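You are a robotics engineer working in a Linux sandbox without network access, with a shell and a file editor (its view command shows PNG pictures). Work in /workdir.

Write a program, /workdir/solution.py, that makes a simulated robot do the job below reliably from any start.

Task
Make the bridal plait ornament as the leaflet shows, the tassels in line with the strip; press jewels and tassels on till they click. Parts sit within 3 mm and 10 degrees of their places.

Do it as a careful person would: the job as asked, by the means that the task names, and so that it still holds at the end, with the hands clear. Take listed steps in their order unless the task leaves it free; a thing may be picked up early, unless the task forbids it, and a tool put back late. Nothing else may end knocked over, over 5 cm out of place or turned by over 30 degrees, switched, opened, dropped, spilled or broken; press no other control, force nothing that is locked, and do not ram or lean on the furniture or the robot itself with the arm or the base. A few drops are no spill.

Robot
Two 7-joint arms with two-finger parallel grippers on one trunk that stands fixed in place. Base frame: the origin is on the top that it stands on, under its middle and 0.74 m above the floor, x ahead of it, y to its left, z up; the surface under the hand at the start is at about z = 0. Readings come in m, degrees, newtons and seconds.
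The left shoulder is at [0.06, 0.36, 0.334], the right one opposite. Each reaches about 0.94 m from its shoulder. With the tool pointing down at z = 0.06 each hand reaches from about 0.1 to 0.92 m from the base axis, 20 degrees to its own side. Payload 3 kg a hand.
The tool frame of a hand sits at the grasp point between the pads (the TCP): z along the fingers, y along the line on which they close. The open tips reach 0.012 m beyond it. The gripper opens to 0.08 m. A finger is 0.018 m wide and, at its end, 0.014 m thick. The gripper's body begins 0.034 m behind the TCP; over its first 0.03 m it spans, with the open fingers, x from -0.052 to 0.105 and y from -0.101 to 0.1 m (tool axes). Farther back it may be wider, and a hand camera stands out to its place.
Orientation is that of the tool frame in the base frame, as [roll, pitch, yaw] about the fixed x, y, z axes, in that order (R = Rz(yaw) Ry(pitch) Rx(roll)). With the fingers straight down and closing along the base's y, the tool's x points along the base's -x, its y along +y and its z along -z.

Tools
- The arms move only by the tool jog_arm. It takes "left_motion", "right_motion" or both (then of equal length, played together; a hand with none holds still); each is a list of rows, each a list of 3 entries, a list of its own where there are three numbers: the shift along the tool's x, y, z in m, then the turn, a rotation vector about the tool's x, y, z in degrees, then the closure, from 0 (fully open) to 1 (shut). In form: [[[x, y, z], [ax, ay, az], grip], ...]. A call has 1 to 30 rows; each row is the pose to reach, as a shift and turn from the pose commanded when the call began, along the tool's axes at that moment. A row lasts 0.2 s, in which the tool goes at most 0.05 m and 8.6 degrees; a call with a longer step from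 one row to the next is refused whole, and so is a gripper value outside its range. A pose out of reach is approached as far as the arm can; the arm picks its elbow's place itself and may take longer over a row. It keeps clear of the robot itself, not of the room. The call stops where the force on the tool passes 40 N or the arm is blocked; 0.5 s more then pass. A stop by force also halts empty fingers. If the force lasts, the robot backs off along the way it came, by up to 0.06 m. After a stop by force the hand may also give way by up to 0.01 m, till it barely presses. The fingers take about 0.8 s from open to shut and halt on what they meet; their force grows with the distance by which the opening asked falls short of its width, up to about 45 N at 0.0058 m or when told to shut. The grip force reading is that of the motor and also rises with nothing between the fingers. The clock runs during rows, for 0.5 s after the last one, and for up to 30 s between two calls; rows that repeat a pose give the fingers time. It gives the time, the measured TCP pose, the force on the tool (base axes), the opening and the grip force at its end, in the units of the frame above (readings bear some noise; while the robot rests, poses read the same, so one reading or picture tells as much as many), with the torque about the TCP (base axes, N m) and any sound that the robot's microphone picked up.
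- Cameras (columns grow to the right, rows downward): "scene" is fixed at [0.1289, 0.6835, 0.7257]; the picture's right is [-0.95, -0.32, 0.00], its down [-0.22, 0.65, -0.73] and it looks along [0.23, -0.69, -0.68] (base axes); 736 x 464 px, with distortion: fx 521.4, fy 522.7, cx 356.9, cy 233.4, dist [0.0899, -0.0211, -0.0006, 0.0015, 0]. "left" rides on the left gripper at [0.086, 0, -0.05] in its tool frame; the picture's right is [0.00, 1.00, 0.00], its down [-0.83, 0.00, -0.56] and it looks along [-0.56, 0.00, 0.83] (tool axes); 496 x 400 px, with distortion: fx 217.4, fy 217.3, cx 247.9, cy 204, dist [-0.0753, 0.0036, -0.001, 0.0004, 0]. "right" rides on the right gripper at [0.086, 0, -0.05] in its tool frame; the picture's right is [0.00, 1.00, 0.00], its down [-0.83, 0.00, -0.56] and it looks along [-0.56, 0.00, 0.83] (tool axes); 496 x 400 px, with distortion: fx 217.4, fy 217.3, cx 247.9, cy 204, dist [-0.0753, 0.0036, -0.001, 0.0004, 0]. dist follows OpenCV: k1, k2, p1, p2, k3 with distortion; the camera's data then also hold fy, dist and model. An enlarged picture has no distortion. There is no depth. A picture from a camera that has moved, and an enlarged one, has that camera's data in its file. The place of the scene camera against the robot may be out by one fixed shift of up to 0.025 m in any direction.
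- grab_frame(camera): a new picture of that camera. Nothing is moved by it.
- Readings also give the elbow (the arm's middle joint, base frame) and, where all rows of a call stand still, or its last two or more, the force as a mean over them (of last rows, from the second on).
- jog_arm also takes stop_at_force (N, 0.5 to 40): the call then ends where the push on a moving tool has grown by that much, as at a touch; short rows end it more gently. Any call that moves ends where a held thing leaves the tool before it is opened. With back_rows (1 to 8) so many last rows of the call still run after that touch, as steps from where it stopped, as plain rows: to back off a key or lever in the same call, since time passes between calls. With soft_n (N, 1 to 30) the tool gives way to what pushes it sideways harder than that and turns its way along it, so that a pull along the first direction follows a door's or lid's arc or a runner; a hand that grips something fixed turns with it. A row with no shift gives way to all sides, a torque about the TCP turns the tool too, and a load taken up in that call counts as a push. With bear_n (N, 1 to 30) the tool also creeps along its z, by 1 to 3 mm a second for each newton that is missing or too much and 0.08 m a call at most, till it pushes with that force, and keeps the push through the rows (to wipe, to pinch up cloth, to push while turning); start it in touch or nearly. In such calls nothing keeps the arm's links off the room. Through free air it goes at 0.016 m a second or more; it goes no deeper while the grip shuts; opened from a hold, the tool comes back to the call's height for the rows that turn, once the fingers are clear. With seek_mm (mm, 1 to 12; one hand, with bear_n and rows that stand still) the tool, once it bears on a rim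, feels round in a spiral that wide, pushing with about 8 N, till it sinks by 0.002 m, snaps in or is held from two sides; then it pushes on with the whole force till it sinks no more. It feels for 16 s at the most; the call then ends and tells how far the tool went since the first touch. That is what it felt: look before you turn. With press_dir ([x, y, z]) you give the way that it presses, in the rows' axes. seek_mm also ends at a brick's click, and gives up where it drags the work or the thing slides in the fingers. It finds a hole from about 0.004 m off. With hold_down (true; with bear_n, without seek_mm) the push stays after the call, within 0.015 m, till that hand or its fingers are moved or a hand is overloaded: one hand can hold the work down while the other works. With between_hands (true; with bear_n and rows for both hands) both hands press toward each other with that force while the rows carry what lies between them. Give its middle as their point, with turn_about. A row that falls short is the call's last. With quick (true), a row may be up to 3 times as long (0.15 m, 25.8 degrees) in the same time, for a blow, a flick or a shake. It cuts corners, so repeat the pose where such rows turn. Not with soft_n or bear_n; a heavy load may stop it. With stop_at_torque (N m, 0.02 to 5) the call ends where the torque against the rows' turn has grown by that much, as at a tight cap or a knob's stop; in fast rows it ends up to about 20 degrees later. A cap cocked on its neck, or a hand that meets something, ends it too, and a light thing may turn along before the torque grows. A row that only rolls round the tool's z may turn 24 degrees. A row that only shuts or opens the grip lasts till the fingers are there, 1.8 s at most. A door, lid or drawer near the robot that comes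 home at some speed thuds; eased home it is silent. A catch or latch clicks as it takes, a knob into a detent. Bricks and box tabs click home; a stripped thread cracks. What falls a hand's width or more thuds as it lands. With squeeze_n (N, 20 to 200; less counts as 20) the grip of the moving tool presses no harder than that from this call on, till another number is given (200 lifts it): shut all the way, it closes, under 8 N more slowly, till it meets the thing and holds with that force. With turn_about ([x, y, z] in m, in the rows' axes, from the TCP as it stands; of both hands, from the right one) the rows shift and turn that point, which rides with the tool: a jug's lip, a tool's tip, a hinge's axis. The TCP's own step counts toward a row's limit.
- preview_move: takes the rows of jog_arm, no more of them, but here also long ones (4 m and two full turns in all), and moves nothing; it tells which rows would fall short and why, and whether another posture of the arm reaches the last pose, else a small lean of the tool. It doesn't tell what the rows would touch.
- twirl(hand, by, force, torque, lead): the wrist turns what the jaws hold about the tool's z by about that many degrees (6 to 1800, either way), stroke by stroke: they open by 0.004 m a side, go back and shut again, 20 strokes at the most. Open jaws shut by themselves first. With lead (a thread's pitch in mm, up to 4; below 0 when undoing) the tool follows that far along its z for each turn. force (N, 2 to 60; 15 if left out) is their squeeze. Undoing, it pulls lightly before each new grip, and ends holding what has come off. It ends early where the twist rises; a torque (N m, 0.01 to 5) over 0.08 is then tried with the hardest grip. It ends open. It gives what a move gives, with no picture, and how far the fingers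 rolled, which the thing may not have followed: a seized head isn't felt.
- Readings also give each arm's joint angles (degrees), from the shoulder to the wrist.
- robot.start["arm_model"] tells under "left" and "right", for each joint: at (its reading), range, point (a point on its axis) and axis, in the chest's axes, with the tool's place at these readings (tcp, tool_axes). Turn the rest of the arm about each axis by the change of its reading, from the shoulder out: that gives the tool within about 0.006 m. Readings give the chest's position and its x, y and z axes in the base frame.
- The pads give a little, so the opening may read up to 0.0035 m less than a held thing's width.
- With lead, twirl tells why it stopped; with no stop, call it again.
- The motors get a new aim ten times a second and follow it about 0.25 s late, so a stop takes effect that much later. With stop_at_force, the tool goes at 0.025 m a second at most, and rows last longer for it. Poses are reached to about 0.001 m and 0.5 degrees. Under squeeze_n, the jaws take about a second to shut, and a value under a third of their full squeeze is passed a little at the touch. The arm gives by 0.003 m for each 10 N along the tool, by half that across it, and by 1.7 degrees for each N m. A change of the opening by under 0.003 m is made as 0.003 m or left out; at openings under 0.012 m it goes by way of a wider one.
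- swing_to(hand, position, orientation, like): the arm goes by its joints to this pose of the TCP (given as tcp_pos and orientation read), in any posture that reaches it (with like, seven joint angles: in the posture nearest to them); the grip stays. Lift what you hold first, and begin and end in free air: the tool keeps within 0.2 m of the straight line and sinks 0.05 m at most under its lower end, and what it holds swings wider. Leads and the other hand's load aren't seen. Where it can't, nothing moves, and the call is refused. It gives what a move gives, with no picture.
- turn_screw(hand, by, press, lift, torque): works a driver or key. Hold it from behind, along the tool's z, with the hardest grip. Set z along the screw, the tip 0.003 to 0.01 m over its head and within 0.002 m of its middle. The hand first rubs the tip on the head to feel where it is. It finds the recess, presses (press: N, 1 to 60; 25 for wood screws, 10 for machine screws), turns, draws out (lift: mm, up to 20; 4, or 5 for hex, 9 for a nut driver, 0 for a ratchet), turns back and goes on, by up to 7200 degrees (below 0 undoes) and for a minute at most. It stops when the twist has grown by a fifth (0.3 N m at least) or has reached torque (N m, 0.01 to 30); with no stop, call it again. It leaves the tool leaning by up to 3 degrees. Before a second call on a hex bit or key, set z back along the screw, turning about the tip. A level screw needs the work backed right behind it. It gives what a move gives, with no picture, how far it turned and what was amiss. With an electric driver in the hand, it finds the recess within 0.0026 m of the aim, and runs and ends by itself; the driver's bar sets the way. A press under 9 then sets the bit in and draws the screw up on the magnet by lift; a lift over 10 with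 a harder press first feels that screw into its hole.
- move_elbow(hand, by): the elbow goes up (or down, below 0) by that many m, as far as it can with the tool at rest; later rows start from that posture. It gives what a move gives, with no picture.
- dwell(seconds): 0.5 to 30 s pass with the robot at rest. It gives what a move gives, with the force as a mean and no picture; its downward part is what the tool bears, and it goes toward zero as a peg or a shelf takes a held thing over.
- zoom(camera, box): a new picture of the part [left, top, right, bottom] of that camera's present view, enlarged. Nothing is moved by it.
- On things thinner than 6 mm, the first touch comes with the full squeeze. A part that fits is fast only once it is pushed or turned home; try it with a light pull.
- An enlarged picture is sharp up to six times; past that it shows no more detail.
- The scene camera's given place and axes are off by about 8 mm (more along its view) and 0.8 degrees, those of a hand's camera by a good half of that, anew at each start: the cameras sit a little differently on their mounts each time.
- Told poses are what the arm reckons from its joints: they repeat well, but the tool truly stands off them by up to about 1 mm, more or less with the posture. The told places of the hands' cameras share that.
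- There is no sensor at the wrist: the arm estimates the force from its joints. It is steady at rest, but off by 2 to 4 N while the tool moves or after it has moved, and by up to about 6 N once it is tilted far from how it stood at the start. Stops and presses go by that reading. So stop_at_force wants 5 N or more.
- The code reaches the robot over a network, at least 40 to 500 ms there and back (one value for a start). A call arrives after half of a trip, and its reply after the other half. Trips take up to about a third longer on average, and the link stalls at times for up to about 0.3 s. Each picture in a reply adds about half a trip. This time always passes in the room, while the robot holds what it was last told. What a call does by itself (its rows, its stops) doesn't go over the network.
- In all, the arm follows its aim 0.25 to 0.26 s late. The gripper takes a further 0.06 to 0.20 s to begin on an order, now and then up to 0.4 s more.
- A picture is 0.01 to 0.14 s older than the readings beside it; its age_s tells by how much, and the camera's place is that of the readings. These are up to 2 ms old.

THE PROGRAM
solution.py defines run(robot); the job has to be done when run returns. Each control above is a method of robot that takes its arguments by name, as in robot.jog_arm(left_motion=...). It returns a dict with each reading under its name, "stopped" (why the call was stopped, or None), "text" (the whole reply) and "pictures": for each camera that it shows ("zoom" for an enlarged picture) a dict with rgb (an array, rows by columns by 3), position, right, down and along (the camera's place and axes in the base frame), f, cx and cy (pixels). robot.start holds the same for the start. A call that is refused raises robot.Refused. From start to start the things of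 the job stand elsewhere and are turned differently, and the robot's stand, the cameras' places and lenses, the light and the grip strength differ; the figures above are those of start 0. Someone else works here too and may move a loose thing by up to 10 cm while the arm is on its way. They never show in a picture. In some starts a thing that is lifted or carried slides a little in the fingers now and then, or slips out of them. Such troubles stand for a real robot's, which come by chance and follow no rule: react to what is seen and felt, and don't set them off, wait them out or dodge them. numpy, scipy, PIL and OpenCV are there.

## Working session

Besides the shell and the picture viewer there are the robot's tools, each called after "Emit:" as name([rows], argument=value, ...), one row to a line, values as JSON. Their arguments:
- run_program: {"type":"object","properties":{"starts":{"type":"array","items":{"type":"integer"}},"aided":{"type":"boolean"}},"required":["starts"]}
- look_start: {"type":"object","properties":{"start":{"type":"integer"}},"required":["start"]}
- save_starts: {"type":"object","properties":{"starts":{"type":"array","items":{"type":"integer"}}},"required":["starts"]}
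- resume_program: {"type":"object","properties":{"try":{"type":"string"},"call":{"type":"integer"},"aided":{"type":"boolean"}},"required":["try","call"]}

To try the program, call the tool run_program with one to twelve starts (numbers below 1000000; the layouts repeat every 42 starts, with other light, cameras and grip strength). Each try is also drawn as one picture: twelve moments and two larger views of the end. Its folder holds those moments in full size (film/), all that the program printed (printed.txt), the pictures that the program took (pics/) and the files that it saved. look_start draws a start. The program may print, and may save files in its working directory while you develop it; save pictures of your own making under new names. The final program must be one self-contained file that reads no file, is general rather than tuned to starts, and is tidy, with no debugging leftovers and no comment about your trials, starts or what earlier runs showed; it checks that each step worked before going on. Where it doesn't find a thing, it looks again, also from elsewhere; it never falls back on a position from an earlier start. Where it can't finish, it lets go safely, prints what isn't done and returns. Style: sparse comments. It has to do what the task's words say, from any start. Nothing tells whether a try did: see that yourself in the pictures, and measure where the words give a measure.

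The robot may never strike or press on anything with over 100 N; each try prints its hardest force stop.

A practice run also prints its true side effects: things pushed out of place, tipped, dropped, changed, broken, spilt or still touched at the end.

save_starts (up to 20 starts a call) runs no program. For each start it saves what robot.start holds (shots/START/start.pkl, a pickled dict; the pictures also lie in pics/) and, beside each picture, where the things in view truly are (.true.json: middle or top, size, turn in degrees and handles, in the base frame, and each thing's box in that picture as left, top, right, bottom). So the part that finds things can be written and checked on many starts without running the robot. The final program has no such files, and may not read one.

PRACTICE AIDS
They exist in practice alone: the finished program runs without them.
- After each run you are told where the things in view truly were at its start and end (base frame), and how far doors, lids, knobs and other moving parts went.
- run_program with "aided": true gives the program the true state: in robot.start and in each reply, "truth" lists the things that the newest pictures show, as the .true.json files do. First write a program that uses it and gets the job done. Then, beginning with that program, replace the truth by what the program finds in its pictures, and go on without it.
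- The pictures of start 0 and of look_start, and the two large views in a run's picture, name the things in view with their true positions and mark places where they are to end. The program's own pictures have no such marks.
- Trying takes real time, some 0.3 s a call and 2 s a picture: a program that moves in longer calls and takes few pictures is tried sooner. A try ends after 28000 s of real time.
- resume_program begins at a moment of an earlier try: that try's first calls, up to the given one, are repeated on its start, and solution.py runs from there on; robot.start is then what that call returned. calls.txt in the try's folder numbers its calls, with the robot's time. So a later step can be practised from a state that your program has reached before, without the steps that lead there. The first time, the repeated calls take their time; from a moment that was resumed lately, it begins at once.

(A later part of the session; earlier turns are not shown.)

```bash
cd /workdir && cat src/d_room.py
```

```text
# ---------------------------------------------------------------- what the hand must keep clear of

def lattice(x, y, z, step):
    sides = [np.linspace(a, b, int(np.ceil(abs(b - a) / step)) + 1) for a, b in (x, y, z)]
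    return np.array(list(itertools.product(*sides))) * MM


HAND_BODY = np.vstack([
    *[lattice((x, x), (-102, 102), (-34, -34), 6) for x in (-20, 0, 20)],
    lattice((-24, 24), (-102, 102), (-100, -55), 24), lattice((-52, -28), (-25, 25), (-44.5, -44.5), 7),
    lattice((-52, -52), (-25, 25), (-90, -52), 8), lattice((74, 98), (-22, 22), (-52, -52), 12),
    lattice((74, 106), (-22, 22), (-80, -62), 22), lattice((-65, 30), (-65, 65), (-140, -110), 35),
    lathe([(z, 48) for z in (-150, -200, -250, -290)], 12)])
FINGER = np.vstack([lattice((-9, 9), (0, thick), (z, z), 4.6)
                    for z, thick in ((12.4, 14), (8, 15), (3, 15), (-5, 16), (-15, 22), (-25, 27))])


def hand_points(opening):
    finger = FINGER + [0, opening / 2, 0]
    return np.vstack([HAND_BODY, finger, finger * [1, -1, 1]])


class Seat:
    """A place on the strip, and the part that has been fitted there."""

    def __init__(self, kind, colour, stud, z, pin_z, name, below=None):
        self.kind, self.colour, self.stud, self.z, self.pin_z = kind, colour, stud, z, pin_z
        self.name, self.below, self.part = name, below, None

    def takes(self, part):
        return part.kind is self.kind and part.colour == self.colour


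class Room:
    """Heights over the table's grid, from the overviews, the strip's pose and the parts."""

    def __init__(self, arms):
        self.arms, self.bases = arms, np.array([arm.shoulder for arm in arms])
        wreaths = [Seat(kind, colour, (along, 0), STRIP_Z, SHOULDER_Z, f"{colour} wreath on stud {i}")
                   for i, (along, kind, colour, _) in enumerate(PATTERN, 1)]
        jewels = [Seat(JEWEL, colour, (along, 0), 0.0308, SHOULDER_Z, f"{colour} jewel on stud {i}", wreaths[i - 1])
                  for i, (along, _, _, colour) in enumerate(PATTERN, 1)]
        tassels = [Seat(TASSEL, None, stud, 0.0205, COLLAR_Z, f"tassel {i}") for i, stud in enumerate(TASSEL_STUDS, 1)]
        self.seats, self.loose, self.phantoms = wreaths + jewels + tassels, [], []
        self.origin = self.heading = None

    @property
    def fitted(self):
        return [seat.part for seat in self.seats if seat.part]

    def credible(self, part):
        disproved = any(other.kind is part.kind and apart(other.middle, part.middle) < 0.015 for other in self.phantoms)
        return not self.tall[cells(part.middle)] and (part.score > 0.8 or not disproved)

    def on_strip(self, along, across, z=0.0):
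        return self.origin + (along * level(self.heading) + across * level(self.heading + 90)) * MM + z * UP

    def outline(self, *profile):
        return np.array([self.on_strip(along, side * half) for along, half in profile for side in (1, -1)])

    def map_surroundings(self, overviews):
        """The wall and the table's end, the leaning leaflet, the cloth and the robot's own feet."""
        board = fill(np.zeros(GRID, np.float32), self.outline((-275, 135), (400, 135)), 1) > 0
        middle = cells(self.origin)[1]
        left = np.arange(GRID[1]) > cells(np.mean([overview.eye for overview in overviews], 0))[1]
        pale, red, green = (np.where(left, *[getattr(overview.seen, name) for overview in overviews]) * ~board
                            for name in ("pale", "red", "green"))
        self.tall = np.zeros(GRID, np.float32)
        beyond = pale[250:600].mean(0) > 0.6
        beyond[middle:] = np.maximum.accumulate(beyond[middle:])
        beyond[middle::-1] = np.maximum.accumulate(beyond[middle::-1])
        self.tall[:, beyond] = self.tall[-20:] = self.tall[:, :70] = 0.3
        pale[:cells(self.origin)[0] + 125] = pale[:, beyond] = 0
        for leaflet in blobs(morph(morph(pale, cv2.MORPH_CLOSE, 9), cv2.MORPH_OPEN, 25) > 0.6, 6000):
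            behind = np.cumsum(np.maximum.accumulate(leaflet), 0)
            self.tall = np.maximum(self.tall, np.float32(np.minimum(behind * MM / 0.36, 0.27)))
        for cloth in blobs(morph(np.maximum(red, green), cv2.MORPH_CLOSE, 7) > 0.5, 3000):
            inside = cv2.distanceTransform(np.uint8(cloth), cv2.DIST_L2, 3)
            self.tall = np.maximum(self.tall, cloth * np.minimum(0.038 + 0.6 * MM * inside, 0.068))
        self.tall = morph(self.tall, cv2.MORPH_DILATE, 9)
        for centre, radius in [(base, 80) for base in self.bases] + [(np.array([-0.03, 0, 0]), 92)]:
            fill(self.tall, centre + lathe([(0, radius)], 32), 0.45)

    def refresh(self, without=None):
        self.ground = fill(np.zeros(GRID, np.float32), self.outline((-268, 130), (392, 130)), BOARD_Z)
        for profile in ([(-195, 9), (-180, 27), (-156, 33), (142, 19)], [(142, 19), (149, 36), (164, 36), (197, 8)],
                        [(-210, 15), (-195, 15)], [(-135, 44), (-123, 44)], [(88, 33), (100, 33)]):
            fill(self.ground, self.outline(*profile), STRIP_Z)
        pegs = [self.on_strip(along, -95) for along in range(-93, 333, 85)]
        for peg in pegs:
            fill(self.ground, peg + lathe([(0, 8)]), PEG_Z)
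        pieces = [peg + lathe([(27, 3)]) for peg in pegs]
        pieces += [self.on_strip(*seat.stud, seat.pin_z) + PIN.points for seat in self.seats]
        pieces += [piece for part in self.loose + self.fitted if part is not without for piece in part.pieces]
        relief = self.ground.copy()
        for piece in sorted(pieces, key=lambda piece: piece[:, 2].max()):
            fill(relief, piece, piece[:, 2].max())
        self.relief = np.maximum(morph(relief, cv2.MORPH_DILATE, 3), self.tall)

    def rise(self, points, place, axes):
        """How far the hand, given as its points, has to go up from this pose to clear everything."""
        points = points @ axes.T + place
        if np.linalg.norm(points[:len(HAND_BODY), None, :2] - self.bases[:, :2], axis=2).min() < 0.1:
            return np.inf
        return (self.relief[cells(points)] - points[:, 2]).max() + 1.3 * MM

    def free_spots(self, radius):
        """Level places on the board or the table with nothing within the radius."""
        size = 2 * radius / MM
        high, low = morph(self.relief, cv2.MORPH_DILATE, size), morph(self.relief, cv2.MORPH_ERODE, size)
        return [spot(cell, low[cell]) for cell in itertools.product(range(230, 560, 10), range(400, 1200, 25))
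                if high[cell] == low[cell] < STRIP_Z - MM]


# ---------------------------------------------------------------- choosing grasps

TILTS = (0, 15, -15, 30, -25, -33, 42, 52, 58)
RELAY_COST = 5


class Plan(NamedTuple):
    """Take a part with the tool at `pick`; fit it, or set it down to take it anew, with the tool at `drop`."""
    cost: float
    arm: Arm
    handle: Handle
    pick: tuple
    drop: tuple = None
    fits: bool = False


def handle_headings(part, handle):
    """Headings of the tool at which the jaws close on the handle, each with how askew they would be."""
    across = part.axes[:, list(handle.across)]
    closing = np.linalg.svd(across[:2].T)[2][-1]
    for heading in bearing(closing) + 90 + np.arange(0, 360, 15):
        skew = np.abs(level(heading - 90) @ across).max()
        if skew < (0.25 if part.kind.snaps else 0.45):
            yield heading, skew


def beside(point, axes):
    """The pose from which the hand camera looks nearly straight down on the point."""
    return at_height(point - 0.068 * level(heading_of(axes)), TRAVEL_Z), axes


class Planner:
    """Finds ways to bring a part to its seat, or to a place and posture from which that is easier."""

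    def __init__(self, room, part, seat):
        self.room, self.part, self.seat = room, part, seat
        self.stud = room.on_strip(*seat.stud, seat.z)
        room.refresh(without=part)

    def plans(self):
        """All plans, the cheapest first."""
        queue, order, relays = [], itertools.count(), 0
        for plan in itertools.chain(*map(self.picks, self.room.arms)):
            if self.seat.takes(self.part) and plan.handle.fits:
                queue.append((plan.cost, next(order), plan._replace(fits=True)))
            queue.append((plan.cost + RELAY_COST + self.righting(plan)[0][0], next(order), plan))
        heapq.heapify(queue)
        while queue:
            plan = heapq.heappop(queue)[2]
            if plan.drop:
                yield plan
                continue
            relays += not plan.fits
            if plan := self.fitting(plan) if plan.fits else self.setting_down(plan):
                heapq.heappush(queue, (plan.cost - 0.1 * relays * (not plan.fits), next(order), plan))

    def picks(self, arm):
        """The grasps that the arm can make without touching anything else."""
        room, part = self.room, self.part
        for handle in part.kind.handles:
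            centre = part.place + part.axes @ handle.centre * MM
            top = centre[2] + abs(part.axes[2] @ handle.ridge) * MM
            hand = hand_points(handle.opening)
            for (heading, skew), tilt in itertools.product(handle_headings(part, handle), TILTS):
                axes = tool_axes(heading, tilt)
                cost = arm.strain(centre, axes) + abs(tilt) / 25 + 8 * skew + part.trouble[arm.name]
                cost += 1.5 if arm.parked else arm.twist((centre, axes), arm.aim)
                for shift in (0, 3, -3) if cost < np.inf else ():
                    place = centre - axes @ [shift, 0, handle.depth] * MM
                    place[2] += max(room.rise(hand, place, axes), 0)
                    bite = (top - place[2] - (FINGER @ axes[2]).min()) / MM
                    if bite > 2:
                        snug = max(room.rise(hand, place + 3 * MM * level(a), axes) for a in range(45, 360, 90)) > MM
                        yield Plan(cost + abs(shift) / 3 + max(5 - bite, 0) + snug, arm, handle, (place, axes))
                        if not snug:
                            break

    def fitting(self, plan):
        """The plan completed by the tool's pose on the seat, if the part can be fitted from this grasp."""
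        room, part, arm = self.room, self.part, plan.arm
        offset, held = relative(part.pose, plan.pick)
        tilt = np.degrees(np.arctan2(held[0, 2], -held[2, 2]))
        if abs(tilt) > 31 or part.kind.snaps and (abs(tilt) > 16 or lean(part.axes) > 4):
            return None
        options = []
        for heading in [180 * (held[0, 0] < 0)] if part.kind is TASSEL else range(0, 360, 15):
            axes = tool_axes(room.heading + heading, tilt)
            place = self.stud - axes @ offset
            fall = 0 if part.kind.snaps else max(room.rise(hand_points(plan.handle.opening), place, axes), 0)
            cost = max(arm.strain(place, axes), arm.strain(*beside(place, axes))) + arm.twist((place, axes), plan.pick)
            cost += abs(tilt) / 15 + 2 * abs(level(heading)[1]) ** 3
            if fall < 7 * MM and cost < np.inf and room.rise(HAND_BODY, *beside(place, axes)) < 0:
                options.append(plan._replace(cost=plan.cost + cost, drop=(place + fall * UP, axes)))
        return min(options, key=lambda option: option.cost, default=None)

    def righting(self, plan):
        """The tool's tilts for setting the part down, each with the cost of the regrasps left, the best first."""
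        kind, held, options = self.part.kind, plan.pick[1].T @ self.part.axes, []
        for tilt in TILTS:
            axes = tool_axes(0, tilt) @ held
            regrasps = np.interp(lean(axes), [0, kind.settles, kind.settles + 8, 100, 125, 180], [0, 3, 12, 15, 28, 32])
            topple = max(np.ptp(kind.shape.points @ axes[2]) / MM - 28, 0) / 2
            options.append((regrasps + topple + abs(tilt) / 40, tilt))
        return sorted(options)

    def spots(self):
        """Free places, each with the cost of going by way of it."""
        def reach(arm, point):
            return min(arm.strain(point, tool_axes(bearing(arm.shoulder - point))), 6)

        spots, kept = [], []
        for margin, cost in ((0.03, RELAY_COST), (0.012, RELAY_COST + 1.5)):
            for place in self.room.free_spots(self.part.kind.shape.radius + margin):
                onward = min(reach(arm, place) + reach(arm, self.stud) for arm in self.room.arms)
                repeats = sum(apart(place, visit) < 0.04 for visit in self.part.visits)
                spots.append((cost + onward + repeats + 3 * apart(place, self.part.middle), place))
        for cost, place in sorted(spots, key=first):
            if all(apart(place, other) > 0.045 for _, other in kept):
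                kept.append((cost, place))
        return kept

    def regrasping(self, plan, drop, pose):
        """How awkward it will be to take the part again, once it has this pose."""
        if lean(pose[1]) > 45:
            tilted = [(drop[0], tool_axes(heading_of(drop[1]), tilt)) for tilt in (52, -33)]
            blocked = sum(self.room.rise(hand_points(plan.handle.opening), *grasp) > 4 * MM for grasp in tilted)
            return 4 * blocked + sum(min(plan.arm.strain(*grasp), 4) for grasp in tilted)
        if self.part.kind is not TASSEL:
            return 0
        return min(8, *(arm.strain(pose[0], tool_axes(bearing(pose[1][:, 0]) + flip)) + 1.5 * (arm is not plan.arm)
                        + arm.strain(self.stud, tool_axes(self.room.heading + flip))
                        + arm.strain(*beside(self.stud, tool_axes(self.room.heading + flip)))
                        for arm in self.room.arms for flip in (0, 180)))

    def setting_down(self, plan):
        """The plan completed by a free place where the part ends as near to upright as this grasp allows."""
        shape, (offset, held) = self.part.kind.shape, relative(self.part.pose, plan.pick)
        hand, load = hand_points(plan.handle.opening), shape.points @ held.T + offset
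        options, best = [], plan._replace(cost=np.inf)
        for (cost, tilt), (detour, place), heading in itertools.product(self.righting(plan)[:2], self.spots,
                                                                        range(0, 360, 30)):
            axes = tool_axes(heading, tilt)
            place = at_height(place - axes @ (offset + held @ shape.middle), place[2] - (load @ axes[2]).min() + MM / 2)
            options.append((plan.cost + cost + detour + plan.arm.strain(place, axes), (place, axes)))
        for cost, drop in sorted(options, key=first):
            if cost >= best.cost:
                break
            fall = max(self.room.rise(hand, *drop), 0)
            cost += fall / (3 * MM) + plan.arm.twist(drop, plan.pick)
            cost += self.regrasping(plan, drop, carried((offset, held), drop))
            if fall < 10 * MM and cost < best.cost:
                best = plan._replace(cost=cost, drop=(drop[0] + fall * UP, drop[1]))
        return best if best.cost < np.inf else None
```

```bash
cd /workdir && cat src/e_job.py
```

```text
# ---------------------------------------------------------------- the job

TILES = [(u, v, u + 156, v + 140) for u in (40, 170, 300) for v in (0, 138)]
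VIEWPOINTS = [(0.38, 0.2), (0.46, 0.16), (0.36, 0.12), (0.44, 0.27)]
CALIBRATION_POSES = [(60, 0, 0.03, 0.09), (0, 25, 0.06, 0.1), (-30, 0, 0, 0.06), (-100, 0, 0.06, 0.07),
                     (-170, 0, 0.02, 0.09), (-170, 20, 0.03, 0.06)]
FIRM_SQUEEZE, GENTLE_SQUEEZE = 7, 3.6
ATTEMPTS = 20


def varied(options, pose_of):
    """The options, less those whose tool axes are much like those of an earlier one."""
    earlier = []
    for option in options:
        if all(np.abs(pose_of(option)[1] - axes).max() > min(0.04 * len(earlier), 0.3) for axes in earlier):
            earlier.append(pose_of(option)[1])
            yield option


class Job:
    def __init__(self, robot):
        self.arms = [Arm(robot, "left"), Arm(robot, "right")]
        self.room = Room(self.arms)
        self.arm = self.part = self.plan = self.held = None
        self.viewpoints = itertools.cycle(VIEWPOINTS)

    # -- moving

    def way(self, pose, *then):
        """Way points to the pose that keep clear of the room and that the arm can follow, or None."""
        arm, (here, axes) = self.arm, self.arm.aim
        points = hand_points(max(arm.opening, arm.width))
        if self.held:
            points = np.vstack([points, self.part.kind.shape.points @ self.held[1].T + self.held[0]])
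        upright = [tool_axes(heading_of(a)) for a in (axes, pose[1])]
        for z, via in itertools.product((TRAVEL_Z, 0.13), ([], upright)):
            start, end = at_height(here, max(here[2], z)), at_height(pose[0], max(pose[0][2], z))
            way = [(start, axes), *[(arm.home(z)[0], a) for a in via], (end, pose[1])]
            crossing = arm.route(way, 0.02)[len(arm.route(way[:1], 0.02)):]
            if all(self.room.rise(points, *p) < 0 for p in crossing) and arm.reaches([*way, pose, *then]):
                return [*way, pose]
        return None

    def follow(self, way):
        if not way:
            raise Setback("no free way")
        self.arm.move(*way, step=0.025 if self.held else 0.04)
        self.arm.raise_elbow()

    def go(self, pose):
        self.follow(self.way(pose))

    def use(self, arm):
        """Bring this arm out and the other one out of the way."""
        if self.arm is arm:
            return
        if self.arm:
            self.go(self.arm.home(0.2))
            self.arm.park()
        self.arm = arm
        if arm:
            arm.swing(*arm.home(0.34))
            arm.move(arm.home(0.14))

    # -- looking

    def overlook(self):
        self.use(None)
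        (x, y), views = next(self.viewpoints), []
        for arm in self.arms:
            arm.park()
        for arm in self.arms:
            arm.swing(np.array([x, y * arm.side, 0.34]), tool_axes(180, 20))
            views.append([arm.zoom(box) for box in TILES])
            arm.park()
        return views

    def take_stock(self, views):
        room, overviews = self.room, [Overview(tiles) for tiles in views]
        room.map_surroundings(overviews)
        parts = [part for arm, overview in zip(self.arms, overviews) for part in overview.parts(room.fitted)
                 if part.middle[1] * arm.side > -0.04 and room.credible(part)]
        room.loose = distinct(parts)
        room.refresh()

    def prepare(self):
        """Find the strip, calibrate both hand cameras on its studs and list the parts."""
        room, views = self.room, self.overlook()
        overviews = [Overview(tiles) for tiles in views]
        strips = [strip for overview in overviews for strip in overview.strips()]
        if not strips:
            raise Setback("the strip is not in sight")
        room.origin, room.heading = strips[-1]
        room.map_surroundings(overviews)
        room.refresh()
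        for arm, tiles in zip(self.arms, views):
            self.use(arm)
            self.calibrate()
            for view in tiles:
                view.remount(arm.mount)
        self.take_stock(views)

    def calibrate(self):
        arm, room, sights = self.arm, self.room, []
        studs = [entry[0] for entry in PATTERN]
        mid = min(range(1, 5), key=lambda i: abs(apart(room.on_strip(studs[i], 0), arm.shoulder) - 0.52))
        for roll, tilt, ahead, below in CALIBRATION_POSES:
            target = room.on_strip(studs[mid], 0, SHOULDER_Z)
            outward = bearing(target - arm.shoulder)
            axes = tool_axes(180 + outward + arm.side * roll, tilt)
            ways = (self.way((target - axes @ [ahead, 0, below] + extra * level(outward), axes))
                    for extra in (0, 0.04, 0.08))
            if way := next(filter(None, ways), None):
                self.follow(way)
                nearest = sorted(studs, key=lambda along: apart(room.on_strip(along, 0), arm.camera().hit(
                    arm.camera().centre, SHOULDER_Z)))
                sights += [(along, *sight) for along in nearest[:3] for sight in self.sight_stud(along)]
        if len(sights) < 8:
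            raise Setback("too few studs in sight")

        def errors(x):
            out = [x[:3] / 25, x[3:6] / 2.5]
            for along, view, pixel in sights:
                view.remount(np.append(x[:3] * MM, x[3:6]))
                stud = at_height(room.origin[:2] + x[6:8] * MM, SHOULDER_Z) + along * MM * level(room.heading + x[8])
                out.append((view.project(stud) - pixel) / (view.scale(stud) * MM))
            return np.concatenate(out)

        result = least_squares(errors, np.zeros(9), loss="soft_l1", f_scale=0.3)
        if np.percentile(np.abs(result.fun[6:]), 75) > 0.6:
            raise Setback("the studs do not match")
        arm.mount = np.append(result.x[:3] * MM, result.x[3:6])
        room.origin, room.heading = room.origin + at_height(result.x[6:8], 0) * MM, room.heading + result.x[8]

    def sight_stud(self, along):
        stud = self.room.on_strip(along, 0, SHOULDER_Z)
        view = self.arm.look(stud, 0.032)
        coarse, fine = appraise(view, stud_evidence, stud, 2, 8)
        score, place, _ = STUD.fit([fine], *STUD.find(coarse, stud, np.eye(3), 0.02)[1:], ANY[:2])
        pixel = view.project(place)
        if score > 20 and min(*pixel, *(view.rgb.shape[1::-1] - pixel)) > 50:
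            yield view, pixel

    def vantage(self, part, wish):
        """Go to where the part can be seen from two sides, near the tool axes wished for; give the second pose."""
        arm, options = self.arm, []
        for heading, tilt in itertools.product(heading_of(wish[1]) + np.arange(0, 360, 15), (0, 15, -15, 30, 42, 52, 58)):
            axes = tool_axes(heading, tilt)
            other = np.abs(axes - wish[1]).max()
            for back, z in ((0, 0.062), (0.03, 0.075), (0.06, 0.1)):
                near = at_height(wish[0] - back * level(heading), part.middle[2] + z)
                far = at_height(part.middle - (back + 0.06) * level(heading), near[2] + 0.015)
                cost = max(arm.strain(near, axes), arm.strain(far, axes)) + other + (other > 0.01) + 60 * back
                options.append((cost, (far, axes), (near, axes)))
        hand = hand_points(FULL_OPENING)
        clear = (poses for cost, *poses in sorted(options, key=first)
                 if cost < np.inf and all(self.room.rise(hand, *pose) < 0 for pose in poses))
        for far, near in itertools.islice(varied(clear, first), 12):
            if way := self.way(far, near):
                self.follow(way)
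                return near
        part.trouble[arm.name] += 4
        raise Setback("no view of the " + part.kind.name)

    def glance(self, part):
        radius = part.kind.shape.radius
        view = self.arm.look(part.middle, radius + 0.016)
        return (view, *appraise(view, part.kind.evidence, part.middle, 0.25 / radius ** 0.5, 0.7 / radius ** 0.5))

    def inspect(self, part, wish):
        self.arm.opening = FULL_OPENING
        near = self.vantage(part, wish)
        glances = [self.glance(part)]
        self.arm.move(near)
        glances.append(self.glance(part))
        self.locate(part, glances, part.kind.rests)
        return glances

    def locate(self, part, glances, rests=()):
        """Fit the part's pose to the pictures, trying the ways it may rest besides the one believed."""
        shape, (views, coarse, fine) = part.kind.shape, zip(*glances)
        guesses = [shape.find(coarse[0], part.middle - axes @ shape.middle, axes, 0.012)
                   for axes in (part.axes, *rests)]
        guesses = guesses[:2] + best_of(guesses[2:], 5)
        guesses += best_of([shape.triangulate(coarse, *guess[1:], 0.02) for guess in guesses], 3)
        fits = best_of([shape.fit(coarse, *guess[1:], ANY, 1, 0.25) for guess in guesses], 2)
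        if part.kind.snaps:
            _, place, axes = fits[0]
            over = axes @ turn([180, 0, 0])
            fits.append((0, place + (axes - over) @ shape.middle, over))
        _, place, axes = best_of([shape.fit(fine, *fit[1:]) for fit in fits])[0]
        if min(shape.likeness(view, place, axes) for view in fine) < 0.5:
            raise Lost(f"the {part.kind.name} is not where it was")
        if lean(axes) < (6 if part.kind.snaps else 11):
            ground = self.room.ground[cells(place + axes @ shape.middle + lathe([(0, 7)]))].max()
            place = at_height(place, ground) if abs(place[2] - ground) < 3 * MM else place
            _, place, axes = shape.fit(fine, place, turn(bearing(axes[:, 0]) * UP), ANY[[0, 1, 5]])
        part.place, part.axes, part.score = place, axes, 1.0
        if part.kind is JEWEL:
            gems = [(view.seen, shape.overlay(view, place, axes) == TINT) for view in views]
            red, green = (sum(getattr(seen, c)[gem].sum() for seen, gem in gems) for c in ("red", "green"))
            if lean(axes) < 50:
                part.colour = "red" if red > green else "green"

    def look_around(self, point):
        """List anew the loose parts near the point."""
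        arm, room = self.arm, self.room
        arm.opening = FULL_OPENING
        home, axes = arm.home(0.2)
        ways = (self.way((at_height(point + share * (home - point), 0.2) - 0.04 * axes[:, 0], axes))
                for share in (0, 0.3, 0.6, 1))
        self.follow(next(filter(None, ways), None))
        overview = Overview([arm.zoom((u, v, u + 150, v + 125)) for u in (100, 246) for v in (0, 122)])
        seen = [part for part in overview.parts(room.fitted)
                if apart(part.middle, point) < 0.13 and room.credible(part)]
        room.loose += distinct(seen, room.loose)
        room.refresh()

    # -- taking and placing

    def decide(self, part, seat):
        """Look at the part closely and go over it; give a plan for the arm in use, or None if the part is seated."""
        plan = next(Planner(self.room, part, seat).plans(), None)
        easiest = min(self.arms, key=lambda arm: abs(apart(part.middle, arm.shoulder) - 0.57) + part.trouble[arm.name])
        self.use(plan.arm if plan else easiest)
        glances = self.inspect(part, plan.pick if plan else (part.middle, self.arm.axes))
        for _ in range(4):
            if self.seated(part, seat):
                return None
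            for plan in itertools.islice(varied(Planner(self.room, part, seat).plans(), lambda plan: plan.pick), 16):
                hover = at_height(plan.pick[0], part.middle[2] + 0.062), plan.pick[1]
                if plan.arm is not self.arm or (way := self.way(hover, plan.pick)):
                    break
            else:
                break
            if plan.arm is not self.arm:
                self.use(plan.arm)
                glances = self.inspect(part, plan.pick)
                continue
            if np.abs(self.arm.axes - hover[1]).max() < 0.2 and apart(self.arm.place, hover[0]) < 0.02:
                return plan
            self.follow(way)
            before = part.middle
            glances.append(self.glance(part))
            self.locate(part, glances)
            if np.linalg.norm(part.middle - before) < 0.7 * MM:
                return plan
        part.trouble[self.arm.name] += 4
        raise Hemmed(f"no way to take the {part.kind.name}")

    def seated(self, part, seat):
        return (seat.takes(part) and not part.kind.snaps and lean(part.axes) < 6
                and np.linalg.norm(part.place - self.room.on_strip(*seat.stud, seat.z)) < 3 * MM)

    def take(self, part, plan):
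        arm, handle, (place, axes) = self.arm, plan.handle, plan.pick
        arm.opening = handle.opening
        arm.move((at_height(place, arm.aim[0][2]), axes), (place + 0.026 * UP, axes), step=0.008)
        arm.feel(place[2], step=0.005)
        if arm.place[2] > place[2] + 2.5 * MM:
            raise Setback("the fingers met something")
        arm.grip((handle.width - (FIRM_SQUEEZE if part.kind.snaps else GENTLE_SQUEEZE)) * MM)
        if part.kind is LARGE:
            arm.grip(arm.opening, 4)
            arm.grip(arm.opening, 4)
        offset, held = relative(part.pose, arm.pose)
        centre = offset + held @ handle.centre * MM
        closing = held[1].copy()
        closing[list(handle.across)] = 0
        held = Rotation.align_vectors([[0, 1, 0]], [held @ closing])[0].as_matrix() @ held
        self.plan, self.held = plan, (centre * [1, 0, 1] - held @ handle.centre * MM, held)
        if not self.holding():
            self.held = None
            arm.grip(handle.opening)
            raise Setback(f"the grip on the {part.kind.name} failed")
        arm.lift()

    def holding(self):
        """Whether the part is between the fingers. The large wreath is too soft to be felt, so it is looked for."""
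        arm, shape = self.arm, self.part.kind.shape
        if self.part.kind is not LARGE:
            return arm.opening + 1.8 * MM < arm.width < (self.plan.handle.width + 3) * MM
        place, axes = carried(self.held, arm.pose)
        view = arm.look(place + axes @ shape.middle, shape.radius)
        stems = colours(view.rgb, view.scale(place) * MM).stem
        return stems[shape.overlay(view, place, axes) == TINT].mean() > 0.15

    def release(self):
        arm = self.arm
        arm.ease()
        self.part.place, self.part.axes = carried(self.held, arm.pose)
        self.held = None
        arm.grip(self.plan.handle.opening)
        arm.lift(TRAVEL_Z + 0.01)
        self.room.refresh()

    def set_down(self, seat):
        arm, part = self.arm, self.part
        part.place, part.axes = carried(self.held, arm.aim)
        planner = Planner(self.room, part, seat)
        while plan := planner.setting_down(self.plan._replace(pick=arm.aim)):
            place, axes = carried(self.held, plan.drop)
            part.visits.append(place + axes @ part.kind.shape.middle)
            if way := self.way((plan.drop[0] + 0.018 * UP, plan.drop[1]), plan.drop):
                self.follow(way)
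                arm.feel(plan.drop[0][2])
                return self.release()
            planner.spots = [entry for entry in planner.spots if apart(entry[1], part.visits[-1]) > 0.02]
        raise Setback("no free place")

    def find_pin(self, seat):
        pin = self.room.on_strip(*seat.stud, seat.pin_z)
        coarse, fine = appraise(self.arm.look(pin, 0.022), stud_evidence, pin, 3, 10)
        shape = PIN if seat.kind.snaps else STUD
        for reach in (0.004, 0.012):
            score, place, _ = shape.fit([fine], *shape.find(coarse, pin, np.eye(3), reach)[1:], ANY[:2])
            if score > 12:
                self.room.origin = self.room.origin + place - pin
                return score
        raise Setback("the stud is not in sight")

    def fit_on(self, seat):
        arm, room, axes = self.arm, self.room, self.plan.drop[1]
        self.go(beside(room.on_strip(*seat.stud), axes))
        self.find_pin(seat)
        home = room.on_strip(*seat.stud, seat.z) - axes @ self.held[0]
        tip = home[2] + seat.pin_z + PIN_LENGTH - seat.z
        arm.move((at_height(home, TRAVEL_Z), axes), (at_height(home, tip + 5 * MM), axes), step=0.02)
        if seat.kind.snaps:
            self.press_home(home, tip)
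            room.loose.remove(self.part)
            seat.part = self.part
        else:
            with contextlib.suppress(Slipped):
                arm.feel(max(self.plan.drop[0][2], home[2] + MM))
        self.release()

    def press_home(self, home, tip):
        """Press till it clicks. A part that has slid along the pads stops on the pin's tip and is tried to each side."""
        arm, axes = self.arm, self.arm.aim[1]
        arm.clicked = False
        for shift in (0, 2.5, -2.5, 5, -5):
            if shift:
                aside = home + shift * MM * level(heading_of(axes))
                arm.move(*[(at_height(place, tip + 5 * MM), axes) for place in (arm.aim[0], aside)], step=0.005)
            for force in (12, 22, 32):
                arm.feel(home[2] - 0.015, force, 0.0015)
                if arm.clicked:
                    return
                if arm.place[2] > tip - 1.5 * MM:
                    break
            else:
                break
        raise Setback("no click")

    # -- the order of work

    def choose(self, seat):
        stud = self.room.on_strip(*seat.stud)
        parts = [part for part in self.room.loose if part.kind is seat.kind and part.colour in (seat.colour, None)]
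        return min(parts, default=None, key=lambda part: apart(part.middle, stud) + (part.colour != seat.colour)
                   + 15 * max(0.75 - part.score, 0) + min(part.trouble.values()) - (part is self.part))

    def advance(self, seat, part=None):
        """One step toward filling the seat: find its part, turn or move it, fit it or see that it is seated."""
        if not self.held:
            self.part = part = part or self.choose(seat)
            if not part:
                return self.take_stock(self.overlook())
            plan = self.decide(part, seat)
            if not plan:
                self.room.loose.remove(part)
                seat.part = part
                return
            self.take(part, plan)
        if not self.holding():
            raise Slipped(f"the {self.part.kind.name} is not in the hand")
        if self.plan.fits:
            self.fit_on(seat)
        else:
            self.set_down(seat)

    def recover(self, setback, seat):
        room, part = self.room, self.part
        if self.held and self.holding():
            self.plan = self.plan._replace(fits=self.plan.fits and isinstance(setback, Slipped))
        elif self.held or isinstance(setback, Lost):
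            point = self.arm.place if self.held else part.middle
            room.phantoms += [part] * (part.score < 0.8)
            room.loose.remove(part)
            self.held = None
            self.arm.lift()
            self.look_around(point)
        elif isinstance(setback, Hemmed):
            others = [other for other in room.loose if other is not part and apart(other.middle, part.middle) < 0.07]
            if others and self.choose(seat) is part:
                self.advance(seat, min(others, key=lambda other: apart(other.middle, part.middle)))
        if self.arm:
            self.arm.lift()

    def fill(self, seat):
        for _ in range(ATTEMPTS):
            try:
                self.advance(seat)
            except Setback as setback:
                with contextlib.suppress(Setback):
                    self.recover(setback, seat)
            if seat.part:
                return
        self.let_go()

    def let_go(self):
        """Lower what is still in the hand till it rests on something, and open."""
        if self.held:
            with contextlib.suppress(Setback):
                self.arm.feel(0.0)
            with contextlib.suppress(Setback):
                self.release()

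    def run(self):
        if any(attempt(self.prepare) for _ in VIEWPOINTS):
            for seat in self.room.seats:
                if not seat.below or seat.below.part:
                    self.fill(seat)
        attempt(self.use, None)
        missing = [seat.name for seat in self.room.seats if not seat.part]
        print("Not done: " + ", ".join(missing) if missing else "The ornament is complete.")


def attempt(step, *arguments):
    try:
        step(*arguments)
    except Setback:
        return False
    return True


def run(robot):
    Job(robot).run()
```

```bash
cd /workdir && cat dev/trace.py dev/l.sh; ls; ls runs 2>/dev/null | tail -12
```

```text
import builtins,time,pickle,traceback
_log=open('log.txt','w'); np.set_printoptions(suppress=True,precision=1,linewidth=200)
_T={'t':[],'time':0,'n':0,'pic':None,'t0':time.time()}; _D=open('trace.pkl','wb')
def log(*a): builtins.print(f"{_T['n']:3d} {_T['time']:4.0f}",*a,file=_log,flush=True)
class _Rb:
    def __init__(s,r): s.r=r; s.start=r.start; s.Refused=r.Refused
    def __getattr__(s,k):
        f=getattr(s.r,k)
        def g(**kw):
            _T['n']+=1
            try: d=f(**kw)
            except s.Refused as e: log('  REFUSED',k,str(e)[:150]); raise
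            _T['time']=d.get('time_s',_T['time'])
            if k=='zoom':
                t=d.get('truth',[]); _T['t']=t['things'] if isinstance(t,dict) else t
                p=dict(d['pictures']['zoom']); p['rgb']=cv2.imencode('.png',p['rgb'])[1]; _T['pic']=p
                st=[f.name for f in traceback.extract_stack() if f.name in ('overlook','calibrate','inspect','decide','holding','find_pin','look_around','check_seat')]
                J=_T['job']; P=J.part; a=[a for a in J.arms if a.name==kw['camera']][0]
                pickle.dump(dict(n=_T['n'],tag=st[-1] if st else '',pic=p,mount=a.mount,tool=(a.place,a.axes),truth=_T['t'],arm=a.name,part=P and (P.kind.name,P.kind.shape.radius,P.place,P.axes),strip=(J.room.origin,J.room.heading)),_D); _D.flush()
            if k=='preview_move' and 'fall short' in d['text']: log('    preview',d['text'][28:170].replace('\n',' '))
            if d.get('heard'): log('    heard',d['heard'])
            if d.get('stopped'): a=_T['job'].arm; log('    stop',d['stopped'].split(': ',1)[-1][:60],a and np.array(d[a.name+'_tcp_pos'])*1000,a and d[a.name+'_wrist_force'])
            return d
        return g
def _err(part,pose=None):
    mid=part.middle if pose is None else pose[0]+pose[1]@part.kind.shape.middle
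    T=[t for t in _T['t'] if part.kind.name in t['name']]
    if not T: return ''
    t=min(T,key=lambda t:np.linalg.norm(t['centre']-mid)); return f"| true-est {(t['centre']-mid)*1000} tilt {t['tilt']} yaw {t['yaw']}"
def _pose(p): return f"{p[0]*1000} h{heading_of(p[1])%360:.0f} t{np.degrees(np.arctan2(p[1][2,0],-p[1][2,2])):.0f}"
def _hold(h): return f"{h[0]*1000} pitch {np.degrees(np.arctan2(h[1][0,2],-h[1][2,2])):.1f} yaw {bearing(h[1][:,0]):.0f}"
def _wrap(name,before=None,after=None):
    f=getattr(Job,name)
    def g(s,*a,**k):
        if before and (m:=before(s,*a)): log(m)
        r=f(s,*a,**k)
        if after and (m:=after(s,r,*a)): log(m)
        return r
    setattr(Job,name,g)
_wrap('calibrate',None,lambda s,r:f"cal {s.arm.name} {s.arm.mount*[1e3,1e3,1e3,1,1,1]} {s.room.origin*1000} {s.room.heading:.2f}")
_stock=lambda s,r,*a:"stock "+' '.join(f"{p.kind.name[0]}{str(p.colour)[0]}({p.middle[0]*1000:.0f},{p.middle[1]*1000:.0f}){p.score:.2f}" for p in s.room.loose)
_wrap('take_stock',None,_stock); _wrap('look_around',None,_stock)
_wrap('fill',lambda s,seat:f"== {seat.name}  (real {time.time()-_T['t0']:.0f} cpu {time.process_time():.0f})")
_wrap('locate',None,lambda s,r,p,*a:f"  loc {s.arm.name[0]} {p.colour} {p.place*1000} lean {lean(p.axes):.0f} yaw {bearing(p.axes[:,0]):.0f} {_err(p)}")
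_wrap('take',lambda s,p,pl:f"  take {pl.cost:.1f} w{pl.handle.width} {_pose(pl.pick)} -> {'FIT' if pl.fits else 'RELAY'} {_pose(pl.drop)}",lambda s,r,*a:f"    width {s.arm.width*1000:.1f} held {_hold(s.held)} j{s.arm.joints.round()}")
_wrap('holding',None,lambda s,r:f"    holding {r} w{s.arm.width*1000:.1f}" if not r or s.part.kind is LARGE else None)
def _slide(s,*a):
    if not _T['t']: return
    s.arm.look(s.arm.place,0.03); p=carried(s.held,s.arm.pose); mid=p[0]+p[1]@s.part.kind.shape.middle
    t=min(_T['t'],key=lambda t:np.linalg.norm(t['centre']-mid)); return f"    slide(tool) {(t['centre']-mid)@s.arm.axes*1000} tilt {t['tilt']}/{lean(p[1]):.0f} yaw {t['yaw']}"
_wrap('press_home',_slide)
_wrap('find_pin',None,lambda s,r,seat:f"    pin {r} origin {s.room.origin[:2]*1000}")
_wrap('release',lambda s:f"    release {_pose((s.arm.place,s.arm.axes))} j{s.arm.joints.round()}")
_wrap('recover',lambda s,e,*a:f"  SETBACK {type(e).__name__} {str(e)[:110]} {_err(s.part) if s.part else ''}")
def _dump(s,e,seat):
    if _T.setdefault('dumps',0)<6 and not isinstance(e,(Lost,Slipped)):
        _T['dumps']+=1; P=lambda p:(p.kind.name,p.kind.shape.radius,p.colour,p.place,p.axes,p.score,p is s.part)
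        pickle.dump(dict(tall=np.float16(s.room.tall),strip=(s.room.origin,s.room.heading),loose=[P(p) for p in s.room.loose],seats=[x.part and P(x.part) for x in s.room.seats],seat=s.room.seats.index(seat),arm=s.arm and s.arm.name,aim=s.arm and s.arm.aim,held=s.held),open(f"dump{_T['n']}.pkl",'wb'))
_wrap('recover',_dump)
def run(robot):
    _T['job']=j=Job(_Rb(robot))
    try: j.run()
    except Exception: log(traceback.format_exc()); print('CRASH')
    log('END',f"real {time.time()-_T['t0']:.0f} cpu {time.process_time():.0f}",[s.name for s in j.room.seats if not s.part])
#!/bin/bash
# l.sh run start from to
awk -v a=$3 -v b=$4 '$1>=a && $1<=b' /workdir/runs/$1_start$2/log.txt | sed 's/the force on the tool changed by as much as was asked; the c//; s/true-est//' | tr -s ' ' | awk '/preview/{if(++p>2)next} !/preview/{p=0} {print}' | cut -c1-190
__pycache__
bak
dev
mk.sh
pics
runs
shots
solution.py
src
start0
025_start0
025_start1
025_start6
026_start0
027_start10
027_start15
027_start16
027_start22
027_start23
027_start25
027_start3
027_start9
```

```bash
cd /workdir && dev/l.sh 027 22 255 325 | cut -c1-330
```

```text
255 327 loc l green [ 257.9 -134.9 12. ] lean 0 yaw 9 | [ 0.1 -0.1 -0.2] tilt 0 yaw 128.0
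258 330 loc l green [ 257.7 -135. 12. ] lean 0 yaw 9 | [ 0.3 0. -0.2] tilt 0 yaw 128.0
258 330 take 0.8 w20 [ 257.9 -134.9 25.7] h330 t0 -> FIT [352.7 -74. 44.5] h75 t0
262 338 width 19.7 held [ 0.2 0. 13.7] pitch -0.2 yaw -39 j[ 43. 26. 23. 130. -21. 28. -127.]
265 343 pin 30.024736568971225 origin [ 353.1 -190.3]
267 345 slide(tool) [ 0.9 -0.4 -0.3] tilt 0/0 yaw -126.0
268 348 stop [353.3 -74.4 46.2] [-0.4, 1.3, 2.5]
269 350 heard snap
269 350 stop [353.3 -74.3 45.3] [-1.6, 0.4, 2.9]
269 350 release [353.3 -74.3 45.3] h75 t-0 j[ 53. 27. 2. 131. -2. 22. -47.]
271 353 == red jewel on stud 2 (real 445 cpu 31)
276 360 loc l red [ 165.9 -217.9 0. ] lean 0 yaw -15 | [ 0.1 -0.1 -0.2] tilt 0 yaw -15.0
279 368 loc l red [ 165.9 -218. 0. ] lean 0 yaw -15 | [ 0.1 -0. -0.2] tilt 0 yaw -15.0
279 368 take 0.9 w20 [ 165.9 -217.9 13.7] h60 t0 -> FIT [ 353. -120.2 44.5] h90 t0
283 377 width 19.7 held [-0.3 0. 13.1] pitch -0.1 yaw 75 j[ 72. 30. 8. 119. -7. 31. -36.]
286 380 pin 31.586088652922047 origin [ 351.1 -189.2]
288 382 slide(tool) [ 0.5 0.4 -0.4] tilt 0/0 yaw 15.0
289 386 stop [ 351.7 -119.2 45.4] [-1.2, 0.3, 0.8]
290 388 stop [ 351.9 -119.6 45.4] [-1.1, 1.8, 0.9]
291 391 heard snap
291 391 stop the force on the tool passed its limit at 49 N (the readings [ 351.7 -119.6 42.6] [-1.1, 0.9, 3.1]
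291 391 SETBACK Setback stopped in row 12 (left hand): the force on the tool passed its limit at 49 N (the readings are from after the | [ 36.1 -62. -0.2] tilt 0 yaw -5.0
294 396 stop the force on the tool passed its limit at 772 N (the reading [ 300.9 -158.7 68.9] [0.4, 1.3, 2.4]
294 396 SETBACK Setback stopped in row 7 (left hand): the force on the tool passed its limit at 772 N (the readings are from after the | [ 0.3 0.9 -15.1] tilt 0 yaw 15.0
294 396 holding False w12.9
301 400 stock tN(163,67)1.00 tN(540,160)0.98 tN(307,142)0.96 jr(181,-418)0.94 jr(372,120)0.92 jg(202,-282)0.87 jg(203,-119)0.76 wp(299,-230)1.02 ww(296,-286)0.97 jr(302,-189)0.96 jg(305,-134
306 407 loc l red [ 300.6 -176.9 36.2] lean 6 yaw -18 | [ 0.2 -0. -0.3] tilt 7 yaw 12.0
309 412 loc l red [ 300.6 -177. 36.3] lean 6 yaw -18 | [ 0.2 0. -0.5] tilt 7 yaw 12.0
309 412 take 6.6 w20 [ 299.9 -177. 48.9] h154 t0 -> RELAY [270.2 -50. 26.3] h150 t0
313 420 SETBACK Setback the left arm fell short | [ 0.2 0. -0.5] tilt 7 yaw 12.0
316 424 SETBACK Setback the left arm fell short | [ 0.6 0. -24.4] tilt 7 yaw 12.0
319 428 stop the force on the tool passed its limit at 47 N (the readings [268.8 0.1 59. ] [-1.2, -0.3, 4.5]
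319 428 SETBACK Setback stopped in row 6 (left hand): the force on the tool passed its limit at 47 N (the readings are from after the | [ 32.2 -81. -11. ] tilt 7 yaw -129.0
322 431 stop the force on the tool passed its limit at 54 N (the readings [186.5 -29. 67.1] [1.7, 2.9, 1.3]
322 431 SETBACK Setback stopped in row 7 (left hand): the force on the tool passed its limit at 54 N (the readings are from after the | [ 32.4 -130.1 -24.4] tilt 7 yaw -129.0
325 434 stop the force on the tool passed its limit at 48 N (the readings [174. -22.1 69.4] [4.0, 3.7, -1.2]
325 434 SETBACK Setback stopped in row 4 (left hand): the force on the tool passed its limit at 48 N (the readings are from after the | [ 15.4 -87.3 -60.3] tilt 0 yaw 67.0
```

```bash
cd /workdir && ls dev runs | tr '\n' ' '; sed -n 150,263p src/b_vision.py
```

```text
dev: base0.py cal1.py cal2.py collect.py exp1.py exp2.py exp3.py exp4.py exp5.py fit1.py fit2.py l.sh lib.py loc.py m0.png m1.png m2.png m3.png mont.py mounts.pkl mounts.py ov1.py prev.py prev2.py sum.py t.png tile.py tr.py trace.py v1.py v2.py v3.py  runs: 002_start1 005_start6 006_start1 007_start6 007_start9 008_start9 009_start6 009_start9 010_start6 011_start9 012_start1 013_start1 014_start10 014_start15 014_start18 014_start25 014_start3 014_start31 014_start34 014_start37 015_start0 016_start0 017_start0 018_start0 019_start0 020_start0 021_start0 022_start0 023_start0 023_start1 024_start0 024_start1 024_start3 025_start0 025_start1 025_start6 026_start0 027_start10 027_start15 027_start16 027_start22 027_start23 027_start25 027_start3 027_start9         _, best, _, pixel = cv2.minMaxLoc(scores)
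        return best * view.pixel_area, view.hit(view.project(place) + pixel - pad, place[2]), axes

    def triangulate(self, views, place, axes, reach):
        """Score and pose where the lines of sight to the best match in each view meet."""
        middles = [self.find(view, place, axes, reach)[1] + axes @ self.middle for view in views]
        across = [np.eye(3) - 0.999 * np.outer(*[unit(middle - view.place)] * 2) for view, middle in zip(views, middles)]
        place = np.linalg.solve(sum(across), sum(map(np.dot, across, middles))) - axes @ self.middle
        return self.score(views, place, axes), place, axes

    def fit(self, views, place, axes, freedom=ANY, step=0.5, finest=0.03):
        """Best score and pose nearby. The rows of `freedom` are the shifts and turns that are allowed."""
        def pose(x):
            turned = turn(5 * x[3:]) @ axes
            return place + x[:3] * MM + (axes - turned) @ self.middle, turned

        def image(p, a):
            return np.ravel([view.project(self.points @ a.T + p) / (view.scale(place) * MM) for view in views])

        motion = np.array([image(*pose(x)) for x in freedom]) - image(place, axes)
        sizes, modes = np.linalg.eigh(2 * motion @ motion.T / motion.shape[1])
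        basis = (modes / np.sqrt(sizes + 0.04)).T[::-1] @ freedom
        x, score = climb(lambda x: self.score(views, *pose(x @ basis)), len(basis), step, finest)
        return score, *pose(x @ basis)


def best_of(fits, count=1):
    return sorted(fits, key=first, reverse=True)[:count]


# ---------------------------------------------------------------- the kit

def lathe(profile, sides=20, axis=2):
    """Points of a convex turned piece; the profile lists (position on the axis, radius) in mm."""
    points = [at_height(r * level(a), z) for z, r in profile for a in np.arange(sides) * 360 / sides]
    return np.roll(points, axis + 1, axis=1) * MM


def ball(radius):
    return lathe([(radius * np.sin(a), radius * np.cos(a)) for a in np.radians([-75, -38, 0, 38, 75])], 10)


class Handle(NamedTuple):
    """A way to take a part: the jaws close across the part's axes that `across` lists. Lengths in mm."""
    centre: tuple
    across: tuple
    width: float
    depth: float = 7
    ridge: tuple = (0, 0, 0)
    fits: bool = False

    @property
    def opening(self):
        return min(self.width + 9, 80) * MM


class Kind(NamedTuple):
    """A sort of part. Its origin is the mouth of its hole, z is up once fitted, x runs along a tassel."""
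    name: str
    shape: Shape
    evidence: object
    rests: list
    handles: list
    settles: float
    snaps: bool = True


def wreath(diameter):
    r = diameter / 2
    shape = Shape((BODY, lathe([(0.5, r - 3.2), (5.5, r - 0.2), (10.3, r - 4.2)], 24), -UP),
                  (TINT, lathe([(8.3, r - 9.6)]), -UP / 2),
                  (WHITE, lathe([(9.7, 6.7), (11.6, 6.7)])), (HOLE, lathe([(11.6, 3.5)]), UP))
    rests = [np.eye(3)] + [turn(25 * level(a)) for a in range(0, 360, 60)]
    rim = Handle((0, 0, 3), (2,), diameter - 1, 6, (0, 0, 2), True)
    return Kind("wreath", shape, wreath_evidence, rests, [rim], settles=60, snaps=False)


JEWEL = Kind(
    "jewel",
    Shape((BODY, lathe([(0, 10), (11.4, 10)]), -UP / 2), (HOLE, lathe([(0, 3.3)]), -UP),
          (TINT, lathe([(11.4, 5), (14, 4.5), (14.4, 2)])),
          *[(WHITE, ball(1.9) + centre) for centre in lathe([(12.1, 7.9)], 12)]),
    trinket_evidence,
    [np.eye(3), turn([180, 0, 0])] + [turn(lean * level(a)) for lean in (45, 90, 135) for a in range(0, 360, 30)],
    [Handle((0, 0, 5.7), (2,), 20, ridge=(0, 0, 5.5), fits=True), Handle((0, 0, 7.2), (0, 1), 14.5)],
    settles=40)

TASSEL = Kind(
    "tassel",
    Shape((BODY, lathe([(0, 6.2), (0.7, 6.9), (18, 6.9), (21.2, 3.7)])),
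          (HOLE, lathe([(0, 3.3)])), (FLAT, lathe([(21.2, 3)])),
          *[(label, lathe(profile, 16, 0) + 10 * MM * UP) for label, profile in [
              (BODY, [(6, 1.7), (18, 1.7)]), (BODY, [(14.6, 1.7), (16.1, 3.7), (17.6, 1.7)]),
              (BODY, [(17.9, 2), (20.4, 5), (25.9, 8.6), (35.1, 10)]), (BLACK, [(35.1, 9.6), (59, 9.7), (62, 6.8)])]]),
    trinket_evidence,
    [turn(yaw * UP) @ turn([roll, 0, 0]) for yaw in range(0, 360, 15) for roll in (0, 60, 120)],
    [Handle((0, 0, 9), (0, 2), 13.5, ridge=(0, 0, 8), fits=True), Handle((42, 0, 10), (0,), 20),
     Handle((27.5, 0, 10), (1, 2), 68.5)],
    settles=24)

SMALL, MEDIUM, LARGE = wreath(39), wreath(48), wreath(57)

# The leaflet's pattern, from the tassel end: the stud's place along the strip (mm), wreath, its colour, jewel.
PATTERN = [(116.2, SMALL, "orange", "green"), (70.1, SMALL, "white", "red"),
           (19.4, MEDIUM, "pink", "green"), (-35.6, MEDIUM, "white", "red"),
           (-95.3, LARGE, "orange", "green"), (-159.3, LARGE, "white", "red")]
TASSEL_STUDS = [(188, 0), (158, 26), (158, -26)]
STRIP_LENGTH = 385
BOARD_Z, STRIP_Z, COLLAR_Z, PEG_Z, SHOULDER_Z, PIN_LENGTH = 0.012, 0.019, 0.02, 0.022, 0.0302, 0.0084

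PIN_PIECE = (BODY, lathe([(0, 2.2), (5, 2.2), (8.4, 1.2)]))
PIN = Shape((BODY, lathe([(-0.5, 3), (0, 3)])), PIN_PIECE)
STUD = Shape((TINT, lathe([(-10.3, 11), (4, 9)]), -UP), (BODY, lathe([(-10.3, 3), (0, 3)])), PIN_PIECE)
```

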